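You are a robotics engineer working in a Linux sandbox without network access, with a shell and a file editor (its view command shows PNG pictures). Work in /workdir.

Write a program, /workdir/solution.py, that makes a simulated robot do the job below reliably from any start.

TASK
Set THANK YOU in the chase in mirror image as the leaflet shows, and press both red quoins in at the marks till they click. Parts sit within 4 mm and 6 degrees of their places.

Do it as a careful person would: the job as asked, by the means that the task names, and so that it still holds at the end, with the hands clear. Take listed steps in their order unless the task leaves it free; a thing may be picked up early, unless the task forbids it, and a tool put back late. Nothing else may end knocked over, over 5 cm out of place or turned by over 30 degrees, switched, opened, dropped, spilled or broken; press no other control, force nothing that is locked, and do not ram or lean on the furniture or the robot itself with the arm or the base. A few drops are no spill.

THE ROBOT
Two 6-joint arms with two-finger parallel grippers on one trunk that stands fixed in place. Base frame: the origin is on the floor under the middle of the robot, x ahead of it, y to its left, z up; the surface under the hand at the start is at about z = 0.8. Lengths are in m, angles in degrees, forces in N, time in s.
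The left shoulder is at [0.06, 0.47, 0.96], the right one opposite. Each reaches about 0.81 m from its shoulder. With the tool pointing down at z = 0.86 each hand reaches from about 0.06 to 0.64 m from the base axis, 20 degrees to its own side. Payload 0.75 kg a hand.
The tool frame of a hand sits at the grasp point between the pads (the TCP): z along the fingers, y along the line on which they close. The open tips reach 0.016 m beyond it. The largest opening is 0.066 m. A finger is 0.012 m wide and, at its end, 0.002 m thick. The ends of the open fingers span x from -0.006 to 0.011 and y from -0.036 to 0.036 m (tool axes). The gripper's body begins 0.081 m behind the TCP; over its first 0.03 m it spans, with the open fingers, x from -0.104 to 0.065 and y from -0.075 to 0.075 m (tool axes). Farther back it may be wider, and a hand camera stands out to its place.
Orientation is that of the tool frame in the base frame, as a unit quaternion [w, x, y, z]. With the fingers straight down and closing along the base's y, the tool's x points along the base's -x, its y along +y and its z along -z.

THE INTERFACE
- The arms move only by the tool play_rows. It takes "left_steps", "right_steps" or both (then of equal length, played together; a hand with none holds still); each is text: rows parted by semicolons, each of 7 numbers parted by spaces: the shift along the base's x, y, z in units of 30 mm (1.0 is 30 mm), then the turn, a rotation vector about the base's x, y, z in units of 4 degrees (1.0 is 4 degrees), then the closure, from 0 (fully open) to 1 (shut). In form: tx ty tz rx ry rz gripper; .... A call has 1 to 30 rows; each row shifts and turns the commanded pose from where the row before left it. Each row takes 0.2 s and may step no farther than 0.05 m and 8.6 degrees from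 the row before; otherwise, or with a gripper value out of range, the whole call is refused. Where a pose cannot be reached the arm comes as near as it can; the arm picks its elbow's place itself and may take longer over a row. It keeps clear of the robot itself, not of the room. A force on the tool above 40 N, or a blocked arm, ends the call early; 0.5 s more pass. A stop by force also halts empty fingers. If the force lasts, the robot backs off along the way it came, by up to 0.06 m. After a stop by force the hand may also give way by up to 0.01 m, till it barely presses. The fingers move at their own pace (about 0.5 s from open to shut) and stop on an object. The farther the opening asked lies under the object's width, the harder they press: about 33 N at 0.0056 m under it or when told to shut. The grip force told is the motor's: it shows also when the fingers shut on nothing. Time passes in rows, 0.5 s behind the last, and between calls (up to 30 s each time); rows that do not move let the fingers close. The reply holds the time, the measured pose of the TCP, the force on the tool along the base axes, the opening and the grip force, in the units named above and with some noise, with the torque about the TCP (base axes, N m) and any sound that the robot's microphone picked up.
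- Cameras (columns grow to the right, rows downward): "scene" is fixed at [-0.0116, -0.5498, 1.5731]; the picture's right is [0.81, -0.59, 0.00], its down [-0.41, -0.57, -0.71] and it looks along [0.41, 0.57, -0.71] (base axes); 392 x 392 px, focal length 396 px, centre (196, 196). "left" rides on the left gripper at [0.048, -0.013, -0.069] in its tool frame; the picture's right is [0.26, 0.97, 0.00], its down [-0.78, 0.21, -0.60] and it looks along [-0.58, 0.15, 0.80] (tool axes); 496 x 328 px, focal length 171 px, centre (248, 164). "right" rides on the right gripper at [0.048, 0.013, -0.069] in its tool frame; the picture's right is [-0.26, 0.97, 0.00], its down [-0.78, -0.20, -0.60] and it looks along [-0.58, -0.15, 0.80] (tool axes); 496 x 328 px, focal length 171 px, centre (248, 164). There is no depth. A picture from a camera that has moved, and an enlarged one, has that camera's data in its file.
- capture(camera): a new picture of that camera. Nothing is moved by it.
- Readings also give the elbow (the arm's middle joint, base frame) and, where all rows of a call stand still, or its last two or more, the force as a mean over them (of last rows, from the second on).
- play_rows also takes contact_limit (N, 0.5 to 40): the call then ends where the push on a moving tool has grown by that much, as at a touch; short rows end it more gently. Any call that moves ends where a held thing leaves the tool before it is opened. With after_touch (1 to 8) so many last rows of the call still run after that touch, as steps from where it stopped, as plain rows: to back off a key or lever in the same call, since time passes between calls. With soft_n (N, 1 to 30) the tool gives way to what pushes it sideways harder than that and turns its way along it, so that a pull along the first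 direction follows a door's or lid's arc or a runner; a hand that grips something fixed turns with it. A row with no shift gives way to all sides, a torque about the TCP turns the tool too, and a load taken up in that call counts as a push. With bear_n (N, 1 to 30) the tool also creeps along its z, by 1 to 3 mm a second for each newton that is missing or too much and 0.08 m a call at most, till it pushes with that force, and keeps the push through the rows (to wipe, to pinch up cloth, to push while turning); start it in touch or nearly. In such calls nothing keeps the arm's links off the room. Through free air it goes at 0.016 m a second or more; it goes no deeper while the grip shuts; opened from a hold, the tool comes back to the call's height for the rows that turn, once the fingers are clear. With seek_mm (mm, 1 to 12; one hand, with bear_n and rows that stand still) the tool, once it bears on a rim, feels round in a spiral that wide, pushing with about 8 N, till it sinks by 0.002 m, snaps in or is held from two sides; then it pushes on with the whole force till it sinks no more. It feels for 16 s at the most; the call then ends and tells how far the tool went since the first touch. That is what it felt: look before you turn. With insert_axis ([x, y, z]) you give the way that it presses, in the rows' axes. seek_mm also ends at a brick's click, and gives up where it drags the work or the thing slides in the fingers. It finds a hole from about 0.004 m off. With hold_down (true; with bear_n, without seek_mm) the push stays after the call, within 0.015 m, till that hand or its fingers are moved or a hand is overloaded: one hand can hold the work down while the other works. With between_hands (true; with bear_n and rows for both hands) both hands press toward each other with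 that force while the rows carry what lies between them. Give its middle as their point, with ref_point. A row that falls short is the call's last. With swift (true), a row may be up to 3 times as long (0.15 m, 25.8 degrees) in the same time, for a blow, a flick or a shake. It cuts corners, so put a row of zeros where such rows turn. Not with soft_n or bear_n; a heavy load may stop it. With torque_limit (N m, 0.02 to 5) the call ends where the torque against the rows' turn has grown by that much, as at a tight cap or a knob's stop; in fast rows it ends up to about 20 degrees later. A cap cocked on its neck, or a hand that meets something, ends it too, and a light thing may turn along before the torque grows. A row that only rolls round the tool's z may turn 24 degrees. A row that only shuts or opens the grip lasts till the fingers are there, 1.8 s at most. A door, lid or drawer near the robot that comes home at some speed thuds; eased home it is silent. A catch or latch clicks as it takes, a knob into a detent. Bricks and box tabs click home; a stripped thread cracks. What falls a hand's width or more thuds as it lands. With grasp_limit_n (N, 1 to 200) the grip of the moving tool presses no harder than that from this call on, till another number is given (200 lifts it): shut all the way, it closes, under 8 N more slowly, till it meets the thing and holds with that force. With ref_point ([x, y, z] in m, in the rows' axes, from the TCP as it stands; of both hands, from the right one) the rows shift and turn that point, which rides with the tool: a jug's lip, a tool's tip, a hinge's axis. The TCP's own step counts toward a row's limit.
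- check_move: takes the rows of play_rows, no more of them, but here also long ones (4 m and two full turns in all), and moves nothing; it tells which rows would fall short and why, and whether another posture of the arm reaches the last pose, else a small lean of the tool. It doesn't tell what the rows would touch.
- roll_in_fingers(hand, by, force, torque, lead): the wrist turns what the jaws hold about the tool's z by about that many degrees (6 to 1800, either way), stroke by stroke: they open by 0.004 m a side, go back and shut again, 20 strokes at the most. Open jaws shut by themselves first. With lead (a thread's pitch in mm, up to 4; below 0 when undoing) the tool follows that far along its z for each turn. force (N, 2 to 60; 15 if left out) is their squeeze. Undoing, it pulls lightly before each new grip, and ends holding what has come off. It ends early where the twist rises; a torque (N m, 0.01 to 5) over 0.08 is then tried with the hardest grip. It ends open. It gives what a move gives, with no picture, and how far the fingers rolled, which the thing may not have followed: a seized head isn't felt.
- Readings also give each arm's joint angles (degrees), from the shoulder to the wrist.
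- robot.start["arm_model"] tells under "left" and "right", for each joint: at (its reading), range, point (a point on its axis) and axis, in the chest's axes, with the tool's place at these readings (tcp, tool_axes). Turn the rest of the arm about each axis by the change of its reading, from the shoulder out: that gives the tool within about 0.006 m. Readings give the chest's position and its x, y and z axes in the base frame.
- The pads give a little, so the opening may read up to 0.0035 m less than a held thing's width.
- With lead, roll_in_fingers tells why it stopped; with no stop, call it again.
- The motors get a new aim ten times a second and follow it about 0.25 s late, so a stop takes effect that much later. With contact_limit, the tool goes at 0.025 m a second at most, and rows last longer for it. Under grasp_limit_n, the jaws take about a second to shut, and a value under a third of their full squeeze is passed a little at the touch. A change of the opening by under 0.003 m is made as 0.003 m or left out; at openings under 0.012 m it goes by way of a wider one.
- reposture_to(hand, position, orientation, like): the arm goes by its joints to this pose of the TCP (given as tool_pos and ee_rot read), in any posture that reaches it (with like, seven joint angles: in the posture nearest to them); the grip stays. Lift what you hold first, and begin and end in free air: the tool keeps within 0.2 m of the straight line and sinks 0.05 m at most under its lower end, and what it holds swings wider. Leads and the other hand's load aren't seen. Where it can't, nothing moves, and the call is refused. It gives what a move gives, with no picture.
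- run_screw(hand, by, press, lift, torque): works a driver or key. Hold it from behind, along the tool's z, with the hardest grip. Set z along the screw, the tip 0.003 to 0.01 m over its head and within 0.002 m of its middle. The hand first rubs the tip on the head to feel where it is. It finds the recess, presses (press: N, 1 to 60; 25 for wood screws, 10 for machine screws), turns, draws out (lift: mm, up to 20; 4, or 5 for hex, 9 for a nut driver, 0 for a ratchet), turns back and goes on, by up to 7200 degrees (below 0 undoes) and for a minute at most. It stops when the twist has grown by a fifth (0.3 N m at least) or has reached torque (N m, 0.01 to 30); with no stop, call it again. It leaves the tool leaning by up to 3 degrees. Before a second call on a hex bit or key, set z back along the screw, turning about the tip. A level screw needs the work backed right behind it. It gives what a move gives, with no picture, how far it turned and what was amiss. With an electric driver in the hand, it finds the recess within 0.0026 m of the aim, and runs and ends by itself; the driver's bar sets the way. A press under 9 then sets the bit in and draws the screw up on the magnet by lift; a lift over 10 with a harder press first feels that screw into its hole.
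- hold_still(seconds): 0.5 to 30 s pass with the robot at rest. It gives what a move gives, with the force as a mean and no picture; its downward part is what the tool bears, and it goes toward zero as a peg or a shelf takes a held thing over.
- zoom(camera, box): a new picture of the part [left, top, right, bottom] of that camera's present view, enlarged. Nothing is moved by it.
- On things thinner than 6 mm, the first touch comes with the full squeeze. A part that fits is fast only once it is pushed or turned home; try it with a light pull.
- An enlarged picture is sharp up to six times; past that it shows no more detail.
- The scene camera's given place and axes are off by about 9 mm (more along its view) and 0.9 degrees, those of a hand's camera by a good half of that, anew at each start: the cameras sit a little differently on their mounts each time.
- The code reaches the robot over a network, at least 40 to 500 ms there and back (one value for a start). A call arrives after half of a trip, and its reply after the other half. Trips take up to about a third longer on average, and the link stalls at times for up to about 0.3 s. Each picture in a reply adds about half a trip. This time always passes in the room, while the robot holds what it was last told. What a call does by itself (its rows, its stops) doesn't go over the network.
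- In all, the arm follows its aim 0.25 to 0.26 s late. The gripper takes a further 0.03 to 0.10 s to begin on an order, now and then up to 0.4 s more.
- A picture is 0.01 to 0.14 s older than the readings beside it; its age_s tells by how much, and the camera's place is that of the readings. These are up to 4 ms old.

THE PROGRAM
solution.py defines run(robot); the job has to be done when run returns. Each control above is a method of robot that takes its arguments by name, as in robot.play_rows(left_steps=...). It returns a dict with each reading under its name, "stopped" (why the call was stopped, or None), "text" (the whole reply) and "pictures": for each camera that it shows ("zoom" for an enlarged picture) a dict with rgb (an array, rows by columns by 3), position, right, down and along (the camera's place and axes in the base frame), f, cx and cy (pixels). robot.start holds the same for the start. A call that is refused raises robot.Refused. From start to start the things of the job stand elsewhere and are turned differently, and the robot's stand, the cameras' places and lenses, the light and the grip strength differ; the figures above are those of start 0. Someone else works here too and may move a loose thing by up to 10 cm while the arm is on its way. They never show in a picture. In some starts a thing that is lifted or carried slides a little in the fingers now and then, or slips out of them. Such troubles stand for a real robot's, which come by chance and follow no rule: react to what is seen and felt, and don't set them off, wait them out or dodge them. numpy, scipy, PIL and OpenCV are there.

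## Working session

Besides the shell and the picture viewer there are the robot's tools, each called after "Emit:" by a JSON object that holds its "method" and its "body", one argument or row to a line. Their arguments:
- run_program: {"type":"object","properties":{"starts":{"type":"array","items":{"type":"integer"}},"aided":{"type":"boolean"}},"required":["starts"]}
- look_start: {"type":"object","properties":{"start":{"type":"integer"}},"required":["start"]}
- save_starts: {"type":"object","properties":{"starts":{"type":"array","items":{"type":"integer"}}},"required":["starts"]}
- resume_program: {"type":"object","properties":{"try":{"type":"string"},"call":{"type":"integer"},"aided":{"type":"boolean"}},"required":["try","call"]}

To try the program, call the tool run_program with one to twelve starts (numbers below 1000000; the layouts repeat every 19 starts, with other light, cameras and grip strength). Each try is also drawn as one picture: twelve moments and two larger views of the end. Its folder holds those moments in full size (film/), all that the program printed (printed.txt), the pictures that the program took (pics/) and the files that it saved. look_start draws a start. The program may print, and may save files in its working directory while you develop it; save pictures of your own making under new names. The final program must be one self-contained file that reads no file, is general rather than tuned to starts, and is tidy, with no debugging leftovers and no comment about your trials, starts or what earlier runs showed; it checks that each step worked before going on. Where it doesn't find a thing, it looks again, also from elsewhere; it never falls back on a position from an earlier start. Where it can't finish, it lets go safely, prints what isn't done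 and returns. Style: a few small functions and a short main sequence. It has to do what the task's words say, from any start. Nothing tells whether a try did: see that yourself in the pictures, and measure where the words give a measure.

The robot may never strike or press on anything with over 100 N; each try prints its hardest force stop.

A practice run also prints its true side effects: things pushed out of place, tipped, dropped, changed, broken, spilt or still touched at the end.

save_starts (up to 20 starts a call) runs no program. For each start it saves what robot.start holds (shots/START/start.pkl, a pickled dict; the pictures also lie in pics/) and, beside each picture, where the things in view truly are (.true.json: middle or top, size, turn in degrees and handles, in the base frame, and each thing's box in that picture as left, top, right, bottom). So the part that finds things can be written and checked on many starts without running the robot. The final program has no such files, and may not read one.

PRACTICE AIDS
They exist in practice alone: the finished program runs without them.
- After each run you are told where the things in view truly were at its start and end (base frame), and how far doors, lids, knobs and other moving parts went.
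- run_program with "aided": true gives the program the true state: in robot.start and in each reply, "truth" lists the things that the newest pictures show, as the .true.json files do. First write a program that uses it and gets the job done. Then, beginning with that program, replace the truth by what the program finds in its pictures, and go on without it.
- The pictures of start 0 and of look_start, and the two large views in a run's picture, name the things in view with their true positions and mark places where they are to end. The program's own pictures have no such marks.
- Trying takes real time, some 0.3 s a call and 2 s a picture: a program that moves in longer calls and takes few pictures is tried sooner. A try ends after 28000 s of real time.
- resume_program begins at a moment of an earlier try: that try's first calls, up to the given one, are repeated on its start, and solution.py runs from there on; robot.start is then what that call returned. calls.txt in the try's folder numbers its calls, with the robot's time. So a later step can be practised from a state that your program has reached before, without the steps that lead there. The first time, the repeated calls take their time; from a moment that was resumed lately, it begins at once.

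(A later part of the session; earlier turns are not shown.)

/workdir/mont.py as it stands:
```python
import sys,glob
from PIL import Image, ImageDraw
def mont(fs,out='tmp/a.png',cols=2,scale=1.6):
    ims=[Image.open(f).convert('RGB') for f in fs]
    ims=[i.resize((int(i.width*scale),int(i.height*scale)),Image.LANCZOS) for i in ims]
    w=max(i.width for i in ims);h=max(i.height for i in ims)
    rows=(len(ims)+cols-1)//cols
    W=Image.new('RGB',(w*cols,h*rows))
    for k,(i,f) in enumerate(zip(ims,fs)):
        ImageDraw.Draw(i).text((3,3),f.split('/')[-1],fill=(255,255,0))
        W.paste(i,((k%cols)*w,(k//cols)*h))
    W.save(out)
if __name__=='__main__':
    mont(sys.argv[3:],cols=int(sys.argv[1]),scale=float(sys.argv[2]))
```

```bash
cd /workdir && cat src/vision.py && cat dev/boot.py && cat dev/kin.py dev/base.py dev/b2.py dev/e3.py && cat mk.sh
```

```text
from shapes import *  #DEVIMPORT


# ---------------------------------------------------------------- matching shapes to pictures

def ramp(x, zero, one):
    return np.clip((x - zero) / (one - zero), 0, 1)


def colour_maps(log):
    """How well each pixel fits each of COLOURS, from -1 to 1."""
    rg, gb, light = log[..., 0] - log[..., 1], log[..., 1] - log[..., 2], log[..., 1]
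    grey = ramp(abs(rg), 0.22, 0.1) * ramp(abs(gb), 0.35, 0.2)
    warm = ramp(rg, 0.08, 0.2) * ramp(rg - gb, 0.35, 0.2)
    maps = [warm, grey, ramp(rg - gb, 0.1, 0.3) * ramp(rg, 0.15, 0.3), ramp(rg + gb, -0.25, -0.45),
            ramp(rg, -0.02, 0.03) * ramp(rg, 0.3, 0.2), warm, 0.25 + grey / 2, grey * ramp(light, 5, 4.6)]
    return np.stack(maps, -1) * 2 - 1


def hidden(eye, points, boxes, margin=0.3 * MM):
    """Which points have one of the boxes between them and the eye."""
    ray = points - eye
    ray[abs(ray) < 1e-9] = 1e-9
    ends = (np.array(boxes)[:, :, None] + [[[margin]], [[-margin]]] - eye) / ray
    enter, leave = ends.min(1).max(-1), ends.max(1).min(-1)
    return ((enter < leave) & (enter < 1) & (leave > 0)).any(0)


class View:
    """A picture, its camera's pose and the evidence for edges and colours in it."""

    def __init__(self, picture, camera, free=None, balance=0):
        self.camera, self.f = camera, picture["f"]
        self.rgb = picture["rgb"]  #DEV
        self.centre = np.array([picture["cx"], picture["cy"]]) - 0.5
        self.log = np.log(cv2.GaussianBlur(np.float32(picture["rgb"]), (0, 0), 0.8) + 12) - np.float32(balance)
        self.free = np.ones(self.log.shape[:2], np.float32) if free is None else free
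        self.blurred = {}

    def evidence(self, blur):
        level = round(2 * np.log2(max(blur, 0.7)))
        if None not in self.blurred:
            dx, dy = (cv2.Sobel(self.log, cv2.CV_32F, *d) / 8 for d in ((1, 0), (0, 1)))
            xx, xy, yy = (dx * dx).mean(2), (dx * dy).mean(2), (dy * dy).mean(2)
            peak = cv2.dilate(xx + yy, np.ones((3, 3))) + 0.015 ** 2
            self.blurred[None] = np.dstack([(yy - xx) / peak, -2 * xy / peak, self.free, colour_maps(self.log)]) * self.free[..., None]
        if level not in self.blurred:
            sigma = 2 ** (level / 2)
            maps = cv2.GaussianBlur(self.blurred[None], (0, 0), sigma)
            maps[..., :2] = maps[..., :2] * np.hypot(1, sigma / 1.1)
            maps[..., :2] /= np.maximum(norm(maps[..., :2], axis=2, keepdims=True), 1)
            self.blurred[level] = np.pad(maps, ((1, 1), (1, 1), (0, 0)))
        return self.blurred[level]

    def pixels(self, points):
        return self.f * points[..., :2] / np.maximum(points[..., 2:], MM) + self.centre

    def project(self, poses, points):
        """Columns, rows and depths of the points for each pose."""
        K = np.array([[self.f, 0, self.centre[0]], [0, self.f, self.centre[1]], [0, 0, 1]])
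        P = np.float32(K @ (inv(self.camera) @ poses)[:, :3]).reshape(-1, 4)
        u, v, depth = (P @ np.float32(np.c_[points, np.ones(len(points))].T)).reshape(len(poses), 3, -1).swapaxes(0, 1)
        depth = np.maximum(depth, np.float32(MM))
        return u / depth, v / depth, depth

    def facing(self, poses, points, normals):
        """The cosine between each normal and the way to the camera."""
        eye = np.float32(np.einsum("kij,ki->kj", poses[:, :3, :3], self.camera[:3, 3] - poses[:, :3, 3]))
        return (eye @ np.float32(normals.T) - np.float32((points * normals).sum(1))) / norm(eye, axis=1, keepdims=True)

    def score(self, shape, poses, blur, edges=slice(None), skin=slice(None)):
        """For each pose: the summed evidence of edges, the edges in view, and the same for colours."""
        maps = self.evidence(blur)
        height, width, depth = maps.shape
        flat = maps.ravel()

        def index(u, v):
            return (np.int32(np.clip(v + 1.5, 0, height - 1)) * width + np.int32(np.clip(u + 1.5, 0, width - 1))) * depth

        P, D, A, B = shape.edges[edges].swapaxes(0, 1)
        (u, v, z), (u2, v2, _) = self.project(poses, P), self.project(poses, P + D * MM)
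        du, dv, at = u2 - u, v2 - v, index(u, v)
        length = np.sqrt(du * du + dv * dv) + 1e-6
        a, b = self.facing(poses, P, A), self.facing(poses, P, B)
        weight = np.minimum(length * z / (self.f * MM), 1) * (np.maximum(a, b) > 0)
        weight *= np.where(np.minimum(a, b) > 0, np.minimum(np.minimum(a, b) * 4, 1), 1)
        along = (flat[at] * (du * du - dv * dv) + flat[at + 1] * 2 * du * dv) / length ** 2
        S, N = shape.skin[skin].swapaxes(0, 1)
        spot, area = index(*self.project(poses, S)[:2]), np.clip(self.facing(poses, S, N), 0, 1)
        return np.array([(weight * along).sum(1), (weight * flat[at + 2]).sum(1),
                         (area * flat[spot + 3 + shape.colour[skin]]).sum(1), (area * flat[spot + 2]).sum(1)])

    def merit(self, shape, poses, blur, *samples):
        edge, edges, colour, skin = self.score(shape, poses, blur, *samples)
        return edge - 0.25 * edges + 0.5 * (colour - 0.4 * skin)

    def sample(self, image, uv):
        uv = np.float32(uv)
        return cv2.remap(image, uv[..., 0], uv[..., 1], cv2.INTER_LINEAR, borderMode=cv2.BORDER_CONSTANT)

    def nearest_edges(self, uv, normal, reach):
        """How far along each normal the picture has an edge, and how strong it is."""
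        steps = np.arange(-reach - 1, reach + 1.01, 0.5)
        line = uv[:, None] + steps[:, None] * normal[:, None]
        sideways = normal[:, None, ::-1] * [1, -1]
        profile = sum(self.sample(self.log, line + k * sideways) for k in (-1.5, 0, 1.5)) / 3
        slope = norm(profile[:, 2:] - profile[:, :-2], axis=2) * (self.sample(self.free, line)[:, 1:-1] > 0.99)
        before, here, after, steps = slope[:, :-2], slope[:, 1:-1], slope[:, 2:], steps[2:-2]
        worth = (here >= before) * (here > after) * np.minimum(here, 0.12) * np.exp(-(steps / reach) ** 2)
        best = np.arange(len(uv)), worth.argmax(1)
        bend = np.minimum(before[best] - 2 * here[best] + after[best], -1e-6)
        return steps[best[1]] + 0.25 * (before[best] - after[best]) / bend, here[best] * (worth[best] > 0)
import sys;sys.path[:0]=['/workdir/src','/workdir/dev']
from vision import *
import pickle
from sh import sheet,label
np.set_printoptions(precision=2,suppress=True,linewidth=200,sign=' ',floatmode='fixed')
def campose(p): return frame(Rotation.from_matrix(np.array([p['right'],p['down'],p['along']]).T).as_matrix(),p['position'])
def mount(h):
    s=1 if h=='left' else -1
    R=np.array([[.2557*s,-.7761,-.5765],[.9667,.2056*s,.1521*s],[0,-.5962,.8028]])
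    return frame(Rotation.from_matrix(R).as_matrix(),[.048,-.013*s,-.0695])
def kind(n):
    w=n.split()
    return {'letter':w[1].upper(),'heart':'heart','long':'side','diamond':'border','pale':'spacer','printing':'chase'}[w[0]]
def truthpose(t): return shift(*t['centre'][:2],.8 if t['foot_top_z'][0]<.804 else .808)@turn('z',t['yaw']*DEG)
def darkmask(p,grow=9):
    g=p['rgb'].max(2)<62;g=cv2.morphologyEx(g.astype('u1'),cv2.MORPH_OPEN,np.ones((5,5)))
    return g
def fingermask(p,h,w,pad=.006):
    v=View(p,np.eye(4));free=np.ones(p['rgb'].shape[:2],'u1')
    for sg in (-1,1):
        for pts in ([(.006,0,.016),(-.006,0,.016),(.006,.002,.016),(.018,0,-.04),(.018,.024,-.04),(-.02,0,-.055)],[(.018,0,-.04),(.018,.026,-.04),(-.02,0,-.055),(.026,0,-.048),(.026,.026,-.048),(.026,.03,-.065),(.026,0,-.07),(-.02,0,-.08),(-.02,.03,-.08)]):
            q=np.array(pts);q[:,1]=sg*(q[:,1]+w/2)
            q=(q[:,None]+corners([-pad/2]*3,[pad/2]*3)).reshape(-1,3)
            uv=np.clip(v.pixels(apply(inv(mount(h)),q)),-5000,5000)
            cv2.fillConvexPoly(free,cv2.convexHull(uv.astype('i4')),0)
    return free.astype('f4')
def merge(items):
    S=Shape(1)
    for s,M in items:
        e=s.edges@M[:3,:3].T;e[:,0]+=M[:3,3];k=s.skin@M[:3,:3].T;k[:,0]+=M[:3,3]
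        S.edges=np.concatenate([S.edges,e]);S.skin=np.concatenate([S.skin,k]);S.colour=np.r_[S.colour,s.colour]
    return S
def draw(v,items,k=2):
    im=cv2.resize(v.rgb,None,fx=k,fy=k,interpolation=cv2.INTER_CUBIC)
    for it in items:
        s,M=it[:2];col=it[2] if len(it)>2 else (0,255,255)
        P,D,A,B=s.edges.swapaxes(0,1);ok=np.maximum(v.facing(M[None],P,A),v.facing(M[None],P,B))[0]>0
        if s.boxes: ok&=~hidden((inv(M)@v.camera)[:3,3],P,s.boxes)
        u,w,_=v.project(M[None],P[ok])
        for p in np.c_[u[0],w[0]]:
            if abs(p).max()<1e4: cv2.circle(im,tuple(int(a) for a in ((p+.5)*k-.5)*16),int(7*k),col,-1,cv2.LINE_AA,4)
    return im
def camsearch(v,S,sig,blurs,N=600,sub=3):
    mu=np.zeros((1,6));C=np.diag(sig**2);cam=v.camera
    for b in blurs:
        X=mu[RNG.integers(len(mu),size=N)]+RNG.multivariate_normal(np.zeros(6),C,N);X[:len(mu)]=mu
        m=v.merit(S,cam@twist(X)@inv(cam),b,slice(None,None,sub),slice(None,None,sub))-.5*((X/sig)**2).sum(1)
        mu=X[np.argsort(-m)[:20]];C=.5*np.cov(mu.T)+.15*C
    return cam@inv(twist(mu[0]))
def camrefine(v,S,reaches=(3,2,2)):
    M=inv(v.camera)
    for reach in reaches:
        P,D,A,B=S.edges.swapaxes(0,1);eye=inv(M)[:3,3];ray=eye-P;ray/=norm(ray,axis=1,keepdims=True)
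        a,b=(ray*A).sum(1),(ray*B).sum(1);ok=(np.maximum(a,b)>0)&(abs(np.minimum(a,b))>.12)&(apply(M,P)[:,2]>.02)
        P,D=P[ok],D[ok];uv=v.pixels(apply(M,P));t=v.pixels(apply(M,P+D*MM))-uv;n=t[:,::-1]*[1,-1]/norm(t,axis=1,keepdims=True)
        off,g=v.nearest_edges(uv,n,reach);tgt=(uv*n).sum(1)+off;w0=ramp(g,.02,.07)
        for it in range(5):
            Pc=apply(M,P);r=tgt-(v.pixels(Pc)*n).sum(1)
            a=np.c_[n,-(n*Pc[:,:2]).sum(1)/Pc[:,2]]*v.f/Pc[:,2:];J=np.c_[a,np.cross(Pc,a)]
            w=w0/(1+(r/(reach*.35))**2)**2
            H=J.T@(J*w[:,None])+np.eye(6)*1e2;M=twist(np.linalg.solve(H,J.T@(w*r)))@M
    return inv(M),H,(w>.3).sum(),(w0>0).sum()
if __name__=='__main__':
  for st in eval(sys.argv[1]):
    L=pickle.load(open(f'runs/011_start{st}/log.pkl','rb'));ims=[];out={}
    tr={}
    for l in L:
        for t in l['pr']['truth']: tr[t['name'],tuple(t['centre'])]=t
    items=[(SHAPES[kind(t['name'])],truthpose(t)) for t in tr.values() if t['tilt']==0]
    for i,l in enumerate(L):
        if l['tag'] not in('survey','chase'): continue
        h=l['h'];cam=campose(l['pic']);v=View(l['pic'],cam,fingermask(l['pic'],h,l['r'][h+'_width']))
        vis=[(s,M) for s,M in items if (lambda uv:-60<uv[0]<556 and -60<uv[1]<260)(v.pixels(apply(inv(cam),M[None,:3,3]))[0])]
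        S=merge(vis);best=None
        for rep in range(2):
            v.camera=cam;v.camera=camsearch(v,S,np.array([.008]*3+[2.5*DEG]*3),(8,6,4,3,2,2,1.4,1,1))
            c2,H,n,m=camrefine(v,S);v.camera=c2;sc=v.merit(S,np.eye(4)[None],1)[0]
            if best is None or sc>best[0]: best=sc,c2,H,n,m
        sc,v.camera,H,n,m=best;e=untwist(inv(cam)@v.camera)
        print(st,i,h[0],l['tag'],e[:3]*1e3,e[3:]/DEG,n,m,int(sc),'sd',np.sqrt(np.diag(inv(H)))[:3]*1e3)
        out[i]=dict(cam=v.camera,H=H,n=n,m=m,sc=sc);ims.append(label(draw(v,vis,1),i))
    sheet(ims,4);pickle.dump(out,open(f'tmp/boot{st}.pkl','wb'))
import numpy as np
from scipy.spatial.transform import Rotation as Rot
def rx(a): c,s=np.cos(a),np.sin(a); return np.array([[1,0,0],[0,c,-s],[0,s,c]])
def ry(a): c,s=np.cos(a),np.sin(a); return np.array([[c,0,s],[0,1,0],[-s,0,c]])
def rz(a): c,s=np.cos(a),np.sin(a); return np.array([[c,-s,0],[s,c,0],[0,0,1]])
def T(R=np.eye(3),p=(0,0,0)):
    M=np.eye(4);M[:3,:3]=R;M[:3,3]=p;return M
SH={'left':np.array([.06,.47,.96]),'right':np.array([.06,-.47,.96])}
def fk(q,h):
    # q: azimuth, shoulder, elbow, forearm roll, wrist, roll (right-handed, radians)
    R=rz(q[0])@ry(q[1]); p=SH[h]+R@[.06,0,.3]
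    R=R@ry(q[2]); p=p+R@[0,0,.3]
    R=R@rz(q[3])@ry(q[4])@rz(q[5])
    return T(R,p+R@[0,0,.2])
def ik(M,h):
    w=M[:3,3]-M[:3,:3]@[0,0,.2]-SH[h]
    az=np.arctan2(w[1],w[0]); r=np.hypot(w[0],w[1]); d=np.hypot(r,w[2])
    a=np.hypot(.06,.3);b=.3;o=np.arctan2(.06,.3)
    e=np.arccos(np.clip((d*d-a*a-b*b)/(2*a*b),-1,1))
    s=np.arctan2(r,w[2])-np.arctan2(b*np.sin(e),a+b*np.cos(e))-o
    W=(rz(az)@ry(s+e+o)).T@M[:3,:3]
    return np.array([az,s,e+o,np.arctan2(W[1,2],W[0,2]),np.arccos(np.clip(W[2,2],-1,1)),np.arctan2(W[2,1],-W[2,0])])
def pose(r,h):
    q=r[h+'_ee_rot']; return T(Rot.from_quat([q[1],q[2],q[3],q[0]]).as_matrix(),r[h+'_tool_pos'])
if __name__=='__main__':
    import pickle
    for s in (0,5,9):
        d=pickle.load(open(f'shots/{s}/start.pkl','rb'))
        for h in SH:
            print(h,np.round(np.degrees(ik(pose(d,h),h)),2),d['arm_model'][h]['at'])
import time,pickle
DOWN=np.diag([-1.,1,-1])
LOG=[]
rad=np.radians
def tool(p,yaw=0,tilt=0,roll=0): return T(rz(rad(yaw))@rx(rad(roll))@ry(-rad(tilt))@DOWN,p)
def lean(p,h,yaw=0,tilt=0):
    az=np.arctan2(p[1]-SH[h][1],p[0]-SH[h][0])
    return T(rz(az)@ry(-rad(tilt))@rz(-az)@rz(rad(yaw))@DOWN,p)
class Arm:
    def __init__(s,robot,h): s.robot=robot;s.h=h;s.r=robot.start;s.cmd=pose(s.r,h);s.g=0
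    def go(s,M,g=None,step=.03,tag='',**kw):
        if g is not None: s.g=g
        d=M[:3,3]-s.cmd[:3,3]; w=Rot.from_matrix(M[:3,:3]@s.cmd[:3,:3].T).as_rotvec(degrees=True)
        n=int(max(np.linalg.norm(d)/step,np.linalg.norm(w)/8))+1
        row=' '.join('%.5f'%v for v in [*(d/n/0.03),*(w/n/4),s.g])
        s.r=s.robot.play_rows(**{s.h+'_steps':';'.join([row]*n)},**kw); s.cmd=M.copy()
        if s.r['stopped']: print(s.r['stopped'])
        LOG.append((s.h,tag,M.copy(),{k:v for k,v in s.r.items() if k!='pictures'}))
    def wait(s,t):
        s.r=s.robot.hold_still(seconds=t)
        LOG.append((s.h,'wait',s.cmd.copy(),{k:v for k,v in s.r.items() if k!='pictures'}))
    def pic(s,box=None,tag='',cam=None):
        cam=cam or s.h
        p=s.robot.capture(camera=cam)['pictures'][cam] if box is None else s.robot.zoom(camera=cam,box=box)['pictures']['zoom']
        LOG.append((s.h,'pic'+tag,s.cmd.copy(),dict({k:v for k,v in s.r.items() if k!='pictures'},pic=p)))
def save(): pickle.dump(LOG,open('log.pkl','wb'))
def mount(h):
    s=1 if h=='left' else -1
    R=np.array([[.2557*s,-.7761,-.5765],[.9667,.2056*s,.1521*s],[0,-.5962,.8028]])
    return T(Rot.from_matrix(R).as_matrix(),[.048,-.013*s,-.0695])
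def feasible(M,h):
    w=M[:3,3]-M[:3,:3]@[0,0,.2]-SH[h];q=np.degrees(ik(M,h))
    return .25<np.linalg.norm(w)<.585 and q[1]<66 and abs(q[5])<165 and 15<q[4]<120 and M[2,3]>.87 and abs(q[3])<100
def view(h,p,dist,psi,tilt,side=0):
    az=np.arctan2(p[1]-SH[h][1],p[0]-SH[h][0])
    for t in np.arange(tilt,60,4):
        R=rz(az)@ry(-rad(t))@rx(rad(side))@rz(rad(psi))@DOWN;C=T(R)@mount(h)
        M=T(R,p-C[:3,3]-C[:3,:3]@[0,-np.sin(.3),np.cos(.3)]*dist)
        if feasible(M,h): return M
class B(Arm):
    def to(s,M,g=None,tag=''):
        if g is not None: s.g=g
        q0=ik(s.cmd,s.h);q1=ik(M,s.h);rows=[]
        n=int(max(np.abs(q1-q0).max()/rad(7),np.linalg.norm(M[:3,3]-s.cmd[:3,3])/.04))+1
        for f in [*(np.arange(1,n+1)/n),1]:
            N=fk(q0+(q1-q0)*f,s.h);d=N[:3,3]-s.cmd[:3,3];w=Rot.from_matrix(N[:3,:3]@s.cmd[:3,:3].T).as_rotvec(degrees=True)
            k=int(max(np.linalg.norm(d)/.049,np.linalg.norm(w)/8.5))+1
            rows+=[' '.join('%.5f'%v for v in [*(d/k/0.03),*(w/k/4),s.g])]*k;s.cmd=N
        for i in range(0,len(rows),30):
            s.r=s.robot.play_rows(**{s.h+'_steps':';'.join(rows[i:i+30])})
            if s.r['stopped'] or any('reach' in k for k in s.r): print('stop',s.h,tag,s.r['stopped'],[k for k in s.r if 'reach' in k]);s.cmd=pose(s.r,s.h)
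    def pic(s,box=None,tag='',cam=None):
        cam=cam or s.h
        r=s.robot.capture(camera=cam) if box is None else s.robot.zoom(camera=cam,box=box)
        p=r['pictures'][cam if box is None else 'zoom']
        LOG.append(dict(h=s.h,tag=tag,cmd=s.cmd.copy(),r={k:v for k,v in s.r.items() if k not in('pictures','truth')},pr={k:v for k,v in r.items() if k not in('pictures',)},pic=p))
        return r
def things(tr): return tr['things'] if isinstance(tr,dict) else tr
def rows_of(cmd,qs,h,g):
    out=[]
    for q in qs:
        M=fk(q,h);d=M[:3,3]-cmd[:3,3];w=Rot.from_matrix(M[:3,:3]@cmd[:3,:3].T).as_rotvec(degrees=True)
        n=int(max(np.linalg.norm(d)/.048,np.linalg.norm(w)/8.4))+1
        out+=[' '.join('%.5f'%v for v in [*(d/n/0.03),*(w/n/4),g])]*n;cmd=M
    return out,cmd
class A2:
    def __init__(s,robot,h):
        s.robot=robot;s.h=h;s.cmd=pose(robot.start,h);s.q=ik(s.cmd,h)
        s.b=np.zeros(6);s.d=rad([.2,.9,.45,.15,.25,.15]);s.dir=np.zeros(6)
    def play(s,qs):
        rows,s.cmd=rows_of(s.cmd,qs,s.h,0)
        for i in range(0,len(rows),30):
            s.r=s.robot.play_rows(**{s.h+'_steps':';'.join(rows[i:i+30])})
            if s.r['stopped'] or any('reach' in k for k in s.r): print('stop',s.r['stopped'],[k for k in s.r if 'reach' in k])
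        s.q=ik(pose(s.r,s.h),s.h)
    def move(s,goal,tag,release=True):
        t0=time.time()
        q0=s.q;e=goal-q0;dist=np.linalg.norm(fk(goal,s.h)[:3,3]-fk(q0,s.h)[:3,3])
        sg=np.sign(e)*(np.abs(e)>rad([.02,.02,.03,.08,.06,.15]))
        lag=s.b+sg*s.d
        n=2+int(np.sqrt(max(dist,np.abs(e).max()*.2)/.004)*1.5)
        fr=np.sin(np.arange(1,n+1)/n*np.pi/2)**2
        qs=[q0+s.b+.7*sg*s.d]+[q0+lag+e*f for f in fr]+[goal+lag]*2
        if release: qs+=[goal+s.b]
        s.play(qs)
        LOG.append(dict(h=s.h,tag=tag,q0=q0,goal=goal,push=goal+lag,q=s.q,b=s.b.copy(),d=s.d.copy(),sg=sg,t=s.r['time_s'],real=time.time()-t0,n=len(qs)))
        inn=(goal-s.q)*(sg!=0)
        same=(sg==s.dir)|(np.abs(e)>rad(3))
        s.b=s.b+np.where(same,.8,.4)*inn;s.d=np.maximum(s.d+np.where(same,0,.4)*inn*sg,rad(.05))
        s.dir=np.where(sg!=0,sg,s.dir)
def run(robot):
    rng=np.random.default_rng(0);t0=time.time()
    R=A2(robot,'right');R.move(ik(T(DOWN,[.33,-.35,1.0]),'right'),'park')
    A=A2(robot,'left')
    for name,M in (('mid',lean([.40,.25,.90],'left',0,0)),('far',lean([.42,.10,.90],'left',0,0)),('tilt',tool([.53,.02,.88],0,35,0)),('tilt2',lean([.56,.0,.88],'left',180,40))):
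        q=ik(M,'left');print(name,np.degrees(q).round(1))
        for k in range(3): A.move(q,name+'_go')
        for i in range(8):
            M2=M.copy();M2[:3,3]+=rng.normal(size=3)*.004
            for k in range(3): A.move(ik(M2,'left'),name+'_s%d'%k)
            M2[2,3]-=.02
            for k in range(2): A.move(ik(M2,'left'),name+'_d%d'%k)
    print('real',t0,time.time())
    save()
#!/bin/bash
# concatenate dev files into solution.py
cd /workdir; for f in "$@"; do sed '/^if __name__/,$d' dev/$f.py | grep -v '#DEVIMPORT'; done > solution.py
```

View /workdir/start0/pics/000_scene.png

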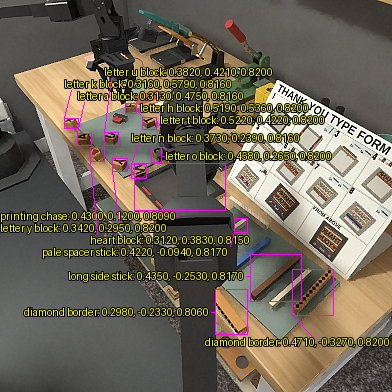

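```bash
cd /workdir && cat dev/sh.py show.py dev/e5.py dev/e6.py; python3 dev/sh.py runs/011_start108/log.pkl "[1,2,3,4,5,13,14,15,16]" 3
```

```text
import sys;sys.path.insert(0,'/workdir/dev')
import pickle,cv2,numpy as np
def sheet(ims,cols,out='/workdir/tmp/a.png',k=1):
    h=max(i.shape[0] for i in ims);w=max(i.shape[1] for i in ims)
    W=np.zeros((h*((len(ims)+cols-1)//cols),w*cols,3),'u1')
    for n,i in enumerate(ims): W[n//cols*h:n//cols*h+i.shape[0],n%cols*w:n%cols*w+i.shape[1]]=i
    if k!=1: W=cv2.resize(W,None,fx=k,fy=k,interpolation=cv2.INTER_AREA if k<1 else cv2.INTER_CUBIC)
    cv2.imwrite(out,W[...,::-1])
def label(im,t):
    im=np.ascontiguousarray(im).copy();cv2.putText(im,str(t),(3,13),0,.45,(255,255,0),1,cv2.LINE_AA);return im
if __name__=='__main__':
    L=pickle.load(open(sys.argv[1],'rb'));ix=eval(sys.argv[2])
    sheet([label(L[i]['pic']['rgb'],f"{i} {L[i]['tag']}") for i in ix],int(sys.argv[3]))
import json,sys,pickle
for s in range(19):
    seen={}
    for c in ['scene','left','right']:
        for t in json.load(open(f'shots/{s}/pics/000_{c}.true.json'))['things']:
            seen[(t['name'],tuple(t['centre']))]=t
    print('start',s)
    for k,t in sorted(seen.items()):
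        print('   ',t['name'],t['centre'],t['size'],t['yaw'],t['tilt'],t['foot_top_z'],{a:b for a,b in t.items() if a not in('name','centre','size','yaw','tilt','foot_top_z','box')} or '')
def mount(h):
    s=1 if h=='left' else -1
    R=np.array([[.2557*s,-.7761,-.5765],[.9667,.2056*s,.1521*s],[0,-.5962,.8028]])
    return T(Rot.from_matrix(R).as_matrix(),[.048,-.013*s,-.0695])
def feasible(M,h):
    w=M[:3,3]-M[:3,:3]@[0,0,.2]-SH[h];q=np.degrees(ik(M,h))
    return .25<np.linalg.norm(w)<.585 and q[1]<66 and abs(q[5])<165 and 15<q[4]<120 and M[2,3]>.87 and abs(q[3])<100
def view(h,p,dist,psi,tilt,side=0):
    az=np.arctan2(p[1]-SH[h][1],p[0]-SH[h][0])
    for t in np.arange(tilt,60,4):
        R=rz(az)@ry(-rad(t))@rx(rad(side))@rz(rad(psi))@DOWN;C=T(R)@mount(h)
        M=T(R,p-C[:3,3]-C[:3,:3]@[0,-np.sin(.3),np.cos(.3)]*dist)
        if feasible(M,h): return M
class B(Arm):
    def to(s,M,g=None,tag=''):
        if g is not None: s.g=g
        q0=ik(s.cmd,s.h);q1=ik(M,s.h);rows=[]
        n=int(max(np.abs(q1-q0).max()/rad(7),np.linalg.norm(M[:3,3]-s.cmd[:3,3])/.04))+1
        for f in [*(np.arange(1,n+1)/n),1]:
            N=fk(q0+(q1-q0)*f,s.h);d=N[:3,3]-s.cmd[:3,3];w=Rot.from_matrix(N[:3,:3]@s.cmd[:3,:3].T).as_rotvec(degrees=True)
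            k=int(max(np.linalg.norm(d)/.049,np.linalg.norm(w)/8.5))+1
            rows+=[' '.join('%.5f'%v for v in [*(d/k/0.03),*(w/k/4),s.g])]*k;s.cmd=N
        for i in range(0,len(rows),30):
            s.r=s.robot.play_rows(**{s.h+'_steps':';'.join(rows[i:i+30])})
            if s.r['stopped'] or any('reach' in k for k in s.r): print('stop',s.h,tag,s.r['stopped'],[k for k in s.r if 'reach' in k]);s.cmd=pose(s.r,s.h)
    def pic(s,box=None,tag='',cam=None):
        cam=cam or s.h
        r=s.robot.capture(camera=cam) if box is None else s.robot.zoom(camera=cam,box=box)
        p=r['pictures'][cam if box is None else 'zoom']
        LOG.append(dict(h=s.h,tag=tag,cmd=s.cmd.copy(),r={k:v for k,v in s.r.items() if k not in('pictures','truth')},pr={k:v for k,v in r.items() if k not in('pictures',)},pic=p))
        return r
def things(tr): return tr['things'] if isinstance(tr,dict) else tr
def run(robot):
    t0=time.time()
    c=np.array([t for t in things(robot.start['truth']) if 'chase' in t['name']][0]['centre'])
    A={h:B(robot,h) for h in SH}
    park={h:lean([.3,.42*s,1.05],h) for h,s in (('left',1),('right',-1))}
    for h in A: A[h].to(park[h])
    A['left'].pic(cam='scene',tag='scene')
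    for h,s in (('left',1),('right',-1)):
        a=A[h];m=c+[0,.31*s,0]
        for p,d,psi,t,side,tag,g in [(m,.30,0,-12,0,'survey',0),(m+[0,.09,0],.22,0,0,0,'survey',1),(m-[0,.09,0],.22,0,0,0,'survey',1),
              (c,.26,0,0,0,'chase',1),(c,.22,70,10,0,'chase',1),(c,.24,150,20,0,'chase',1),(m,.26,120,10,0,'survey',1),(m,.26,-120,10,0,'survey',1),(c,.22,-150,30,0,'chase',1),(c,.22,-80,10,20,'chase',1)]:
            M=view(h,p,d,psi,t,side)
            if M is None: print('none',h,tag,psi);continue
            a.to(M,g,tag);a.pic(tag=tag)
            if d==.30: a.pic([100,10,396,206],tag='surveyzoom');a.pic([148,140,348,272],tag='fingers')
        a.to(park[h])
    print('real',time.time()-t0)
    save()
def run(robot):
    A={h:B(robot,h) for h in SH}
    park={h:lean([.3,.42*s,1.05],h) for h,s in (('left',1),('right',-1))}
    for h in A: A[h].to(park[h])
    def shot(h,p,tag,d=.13,psi=0,t=0,side=0,w=60):
        a=A[h];M=view(h,np.array(p),d,psi,t,side)
        if M is None: print('none',tag);return
        a.to(M,0,tag);a.pic([248-w*1.5,111-w,248+w*1.5,111+w],tag=tag)
    for n,p in dict(T=[.527,.274],H=[.419,.415],A=[.64,.323],N=[.412,.187],K=[.492,.467],Y=[.416,.281],O=[.499,.338],U=[.556,.368],heart=[.478,.28]).items():
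        shot('left',[*p,.825],n,.15,0 if n!='A' else 140,-12 if n!='A' else 10,w=45)
    for p in ([.596,.273,.816],[.606,.418,.816]):
        for psi,t,sd in ((0,-10,0),(90,0,0),(-90,0,0),(150,20,0),(0,20,0)): shot('left',p,'quoin',.16,psi,t,sd,w=55)
    for psi,t in ((0,20),(90,10),(150,20)): shot('left',[.499,.338,.82],'oblique',.14,psi,t,w=55)
    for p in ([.46,.09,.81],[.59,.09,.81]):
        for psi,t in ((0,10),(150,30)): shot('left',p,'corner',.16,psi,t,w=70)
    A['left'].to(park['left'])
    for p in ([.514,-.214,.82],[.514,-.254,.82]):
        for psi,t in ((0,-10),(90,0),(-90,0)): shot('right',p,'sticks',.17,psi,t,w=75)
    save()
```

View /workdir/tmp/a.png

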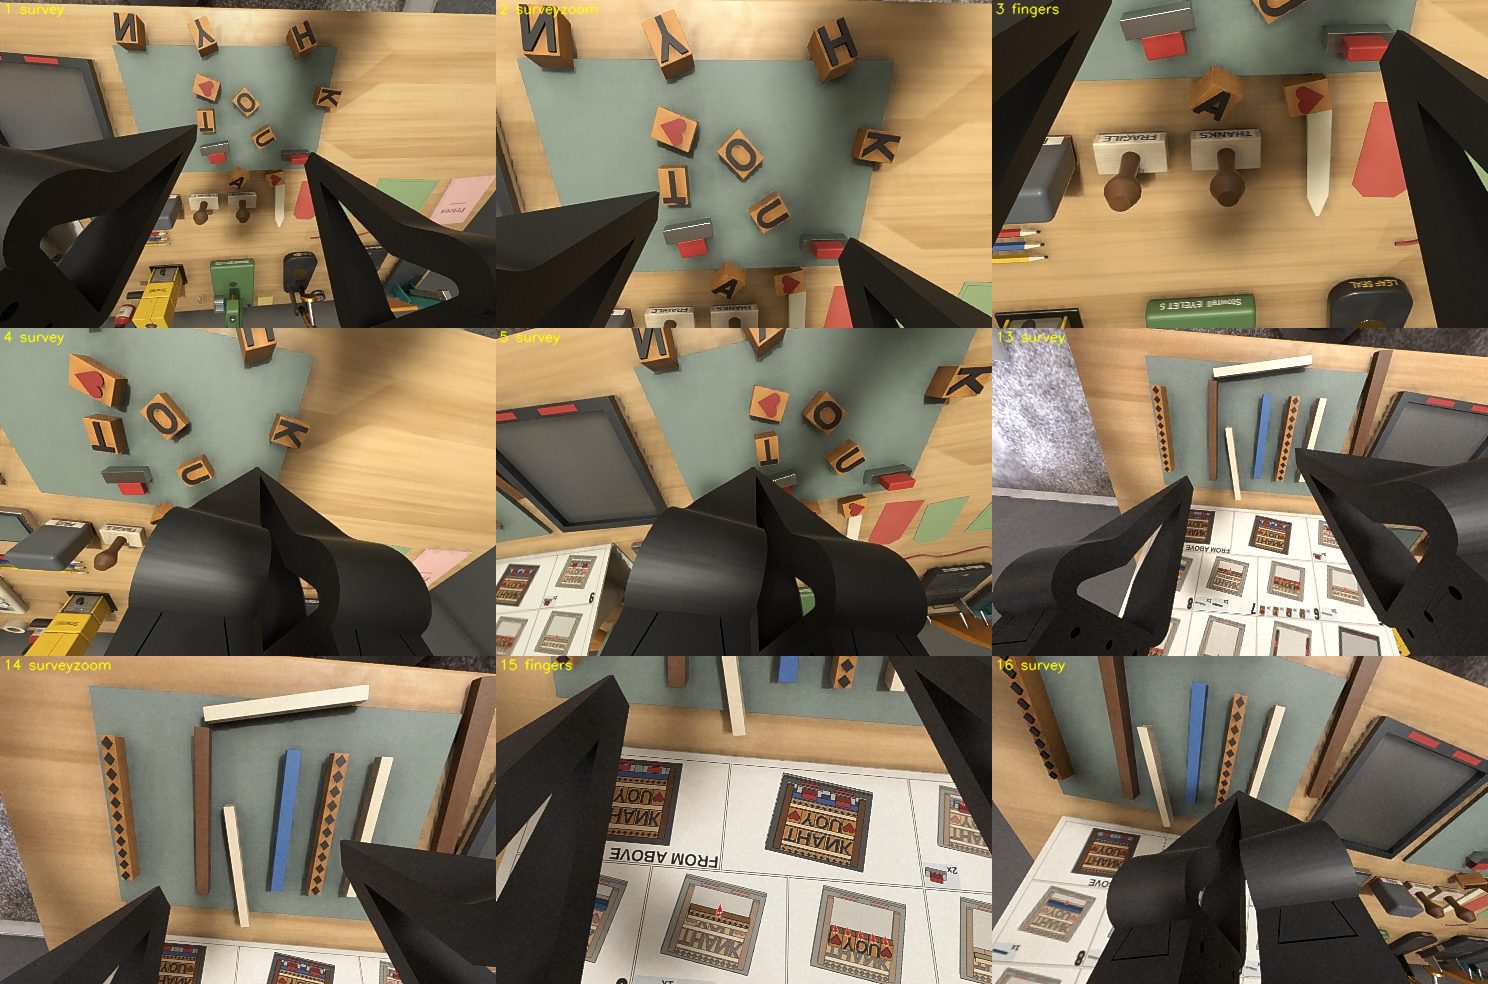

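```bash
cd /workdir && python3 dev/sh.py runs/012_start108/log.pkl "range(9,33-1)" 5 && python3 -c "
import cv2;a=cv2.imread('tmp/a.png');print(a.shape);cv2.imwrite('tmp/a.png',cv2.resize(a,None,fx=.75,fy=.75,interpolation=cv2.INTER_AREA))"; ls runs runs/00[2-5]*/pics | head -80
```

```text
(1640, 2480, 3)
runs:
002_start16
003_start16
004_start16
005_start16
006_start16
007_start16
008_start16
009_start1
009_start2
009_start3
010_start2
011_start100
011_start101
011_start102
011_start103
011_start104
011_start105
011_start106
011_start107
011_start108
011_start109
011_start110
011_start111
012_start108

runs/002_start16/pics:
000_left.json
000_left.png
000_right.json
000_right.png
000_scene.json
000_scene.png
001_zoom.json
001_zoom.png
002_zoom.json
002_zoom.png
003_zoom.json
003_zoom.png
004_zoom.json
004_zoom.png
005_zoom.json
005_zoom.png
006_zoom.json
006_zoom.png

runs/003_start16/pics:
000_left.json
000_left.png
000_right.json
000_right.png
000_scene.json
000_scene.png
007_left.json
007_left.png
008_zoom.json
008_zoom.png
010_left.json
010_left.png
011_zoom.json
011_zoom.png
014_right.json
014_right.png
015_zoom.json
015_zoom.png

runs/004_start16/pics:
000_left.json
000_left.png
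000_right.json
000_right.png
000_scene.json
000_scene.png

runs/005_start16/pics:
000_left.json
000_left.png
000_right.json
000_right.png
000_scene.json
```

View /workdir/tmp/a.png

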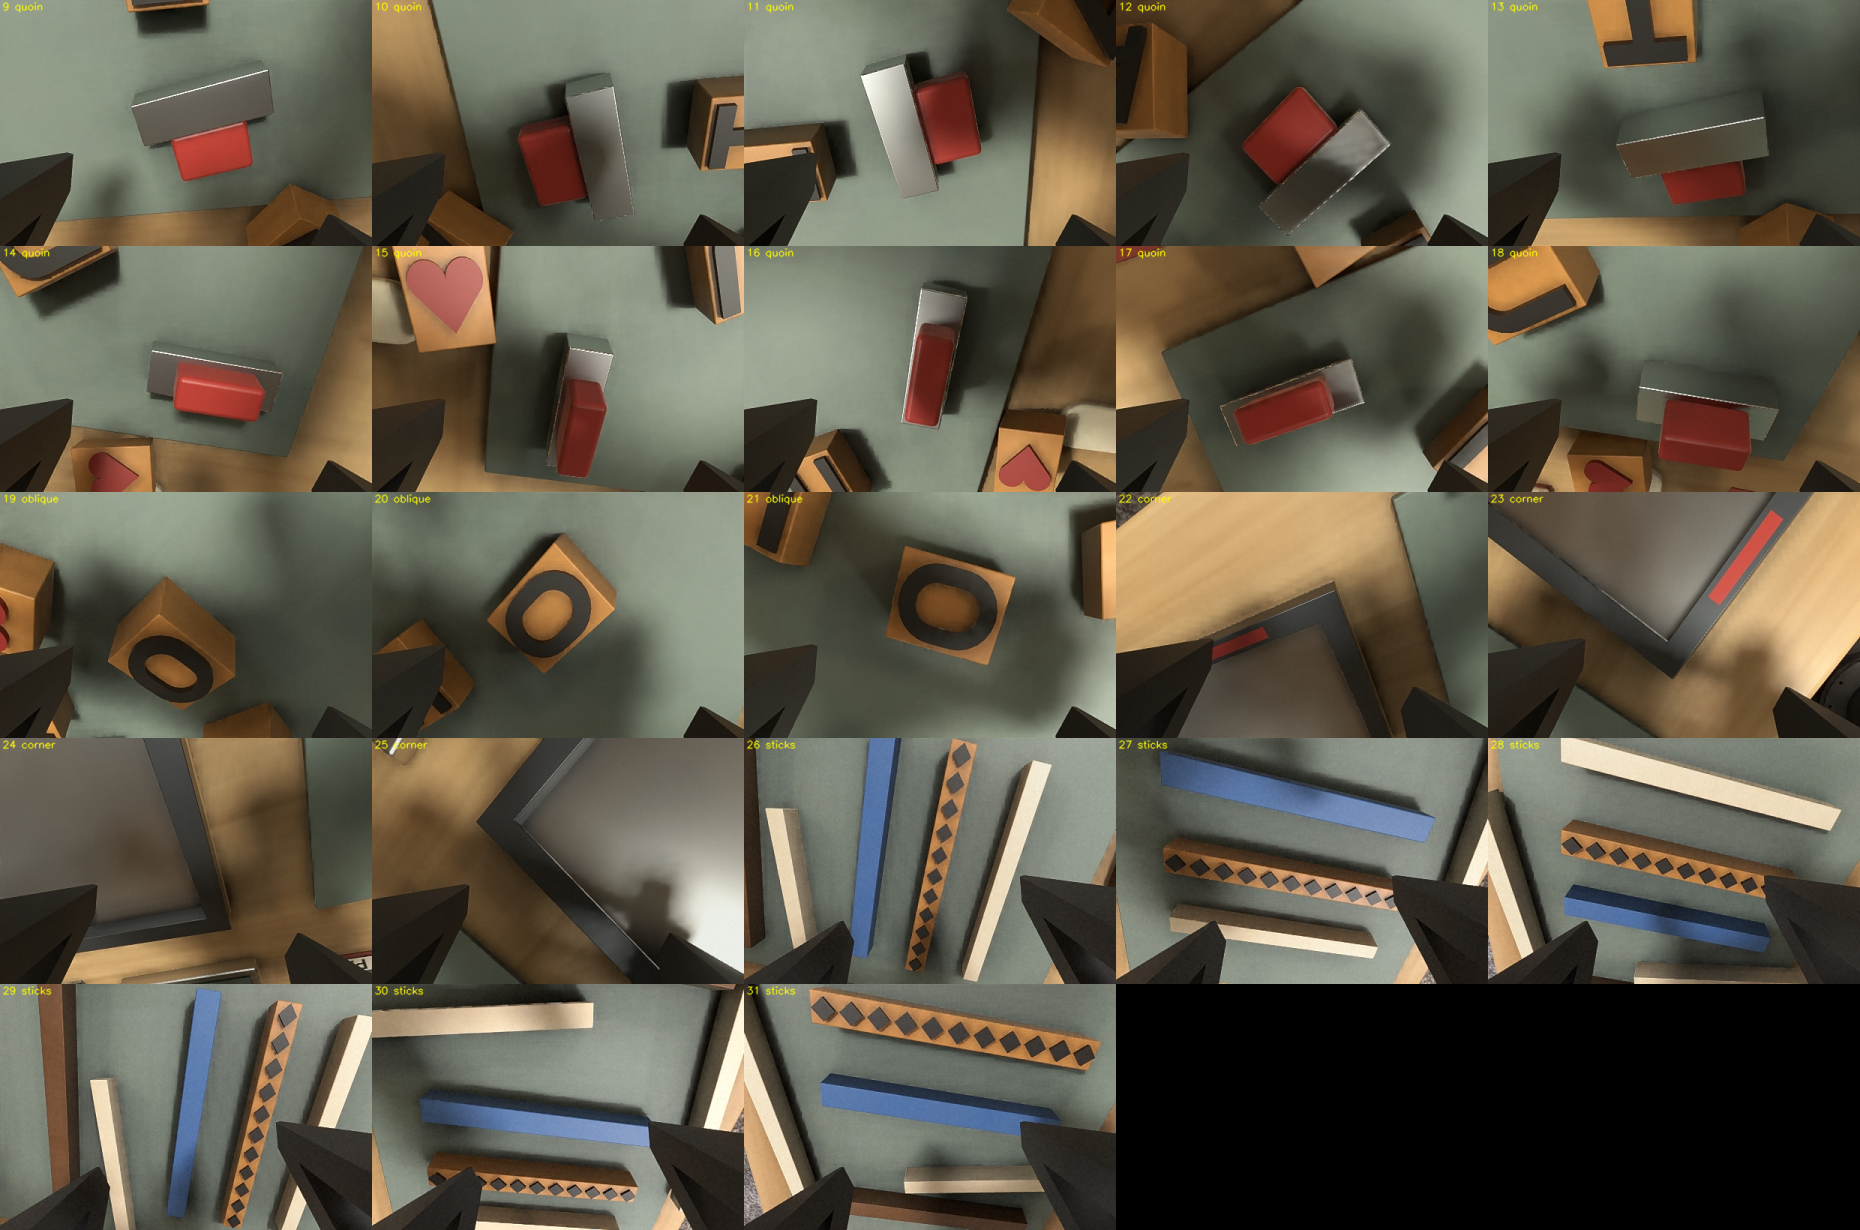

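```bash
cd /workdir && python3 mont.py 3 1 runs/002_start16/pics/00[1-6]_zoom.png; ls runs/004_start16 runs/005_start16/pics runs/006_start16/pics
```

```text
runs/004_start16:
calls.txt
film
film.png
pics
printed.txt
solution.py

runs/005_start16/pics:
000_left.json
000_left.png
000_right.json
000_right.png
000_scene.json
000_scene.png

runs/006_start16/pics:
000_left.json
000_left.png
000_right.json
000_right.png
000_scene.json
000_scene.png
006_left.json
006_left.png
007_zoom.json
007_zoom.png
009_zoom.json
009_zoom.png
010_right.json
010_right.png
013_left.json
013_left.png
014_zoom.json
014_zoom.png
016_left.json
016_left.png
021_left.json
021_left.png
024_left.json
024_left.png
028_left.json
028_left.png
031_left.json
031_left.png
035_left.json
035_left.png
039_left.json
039_left.png
042_left.json
042_left.png
046_left.json
046_left.png
050_left.json
050_left.png
053_left.json
053_left.png
058_right.json
058_right.png
062_right.json
062_right.png
065_right.json
065_right.png
069_right.json
069_right.png
072_right.json
072_right.png
076_right.json
076_right.png
080_right.json
080_right.png
083_right.json
083_right.png
087_right.json
087_right.png
091_right.json
091_right.png
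```

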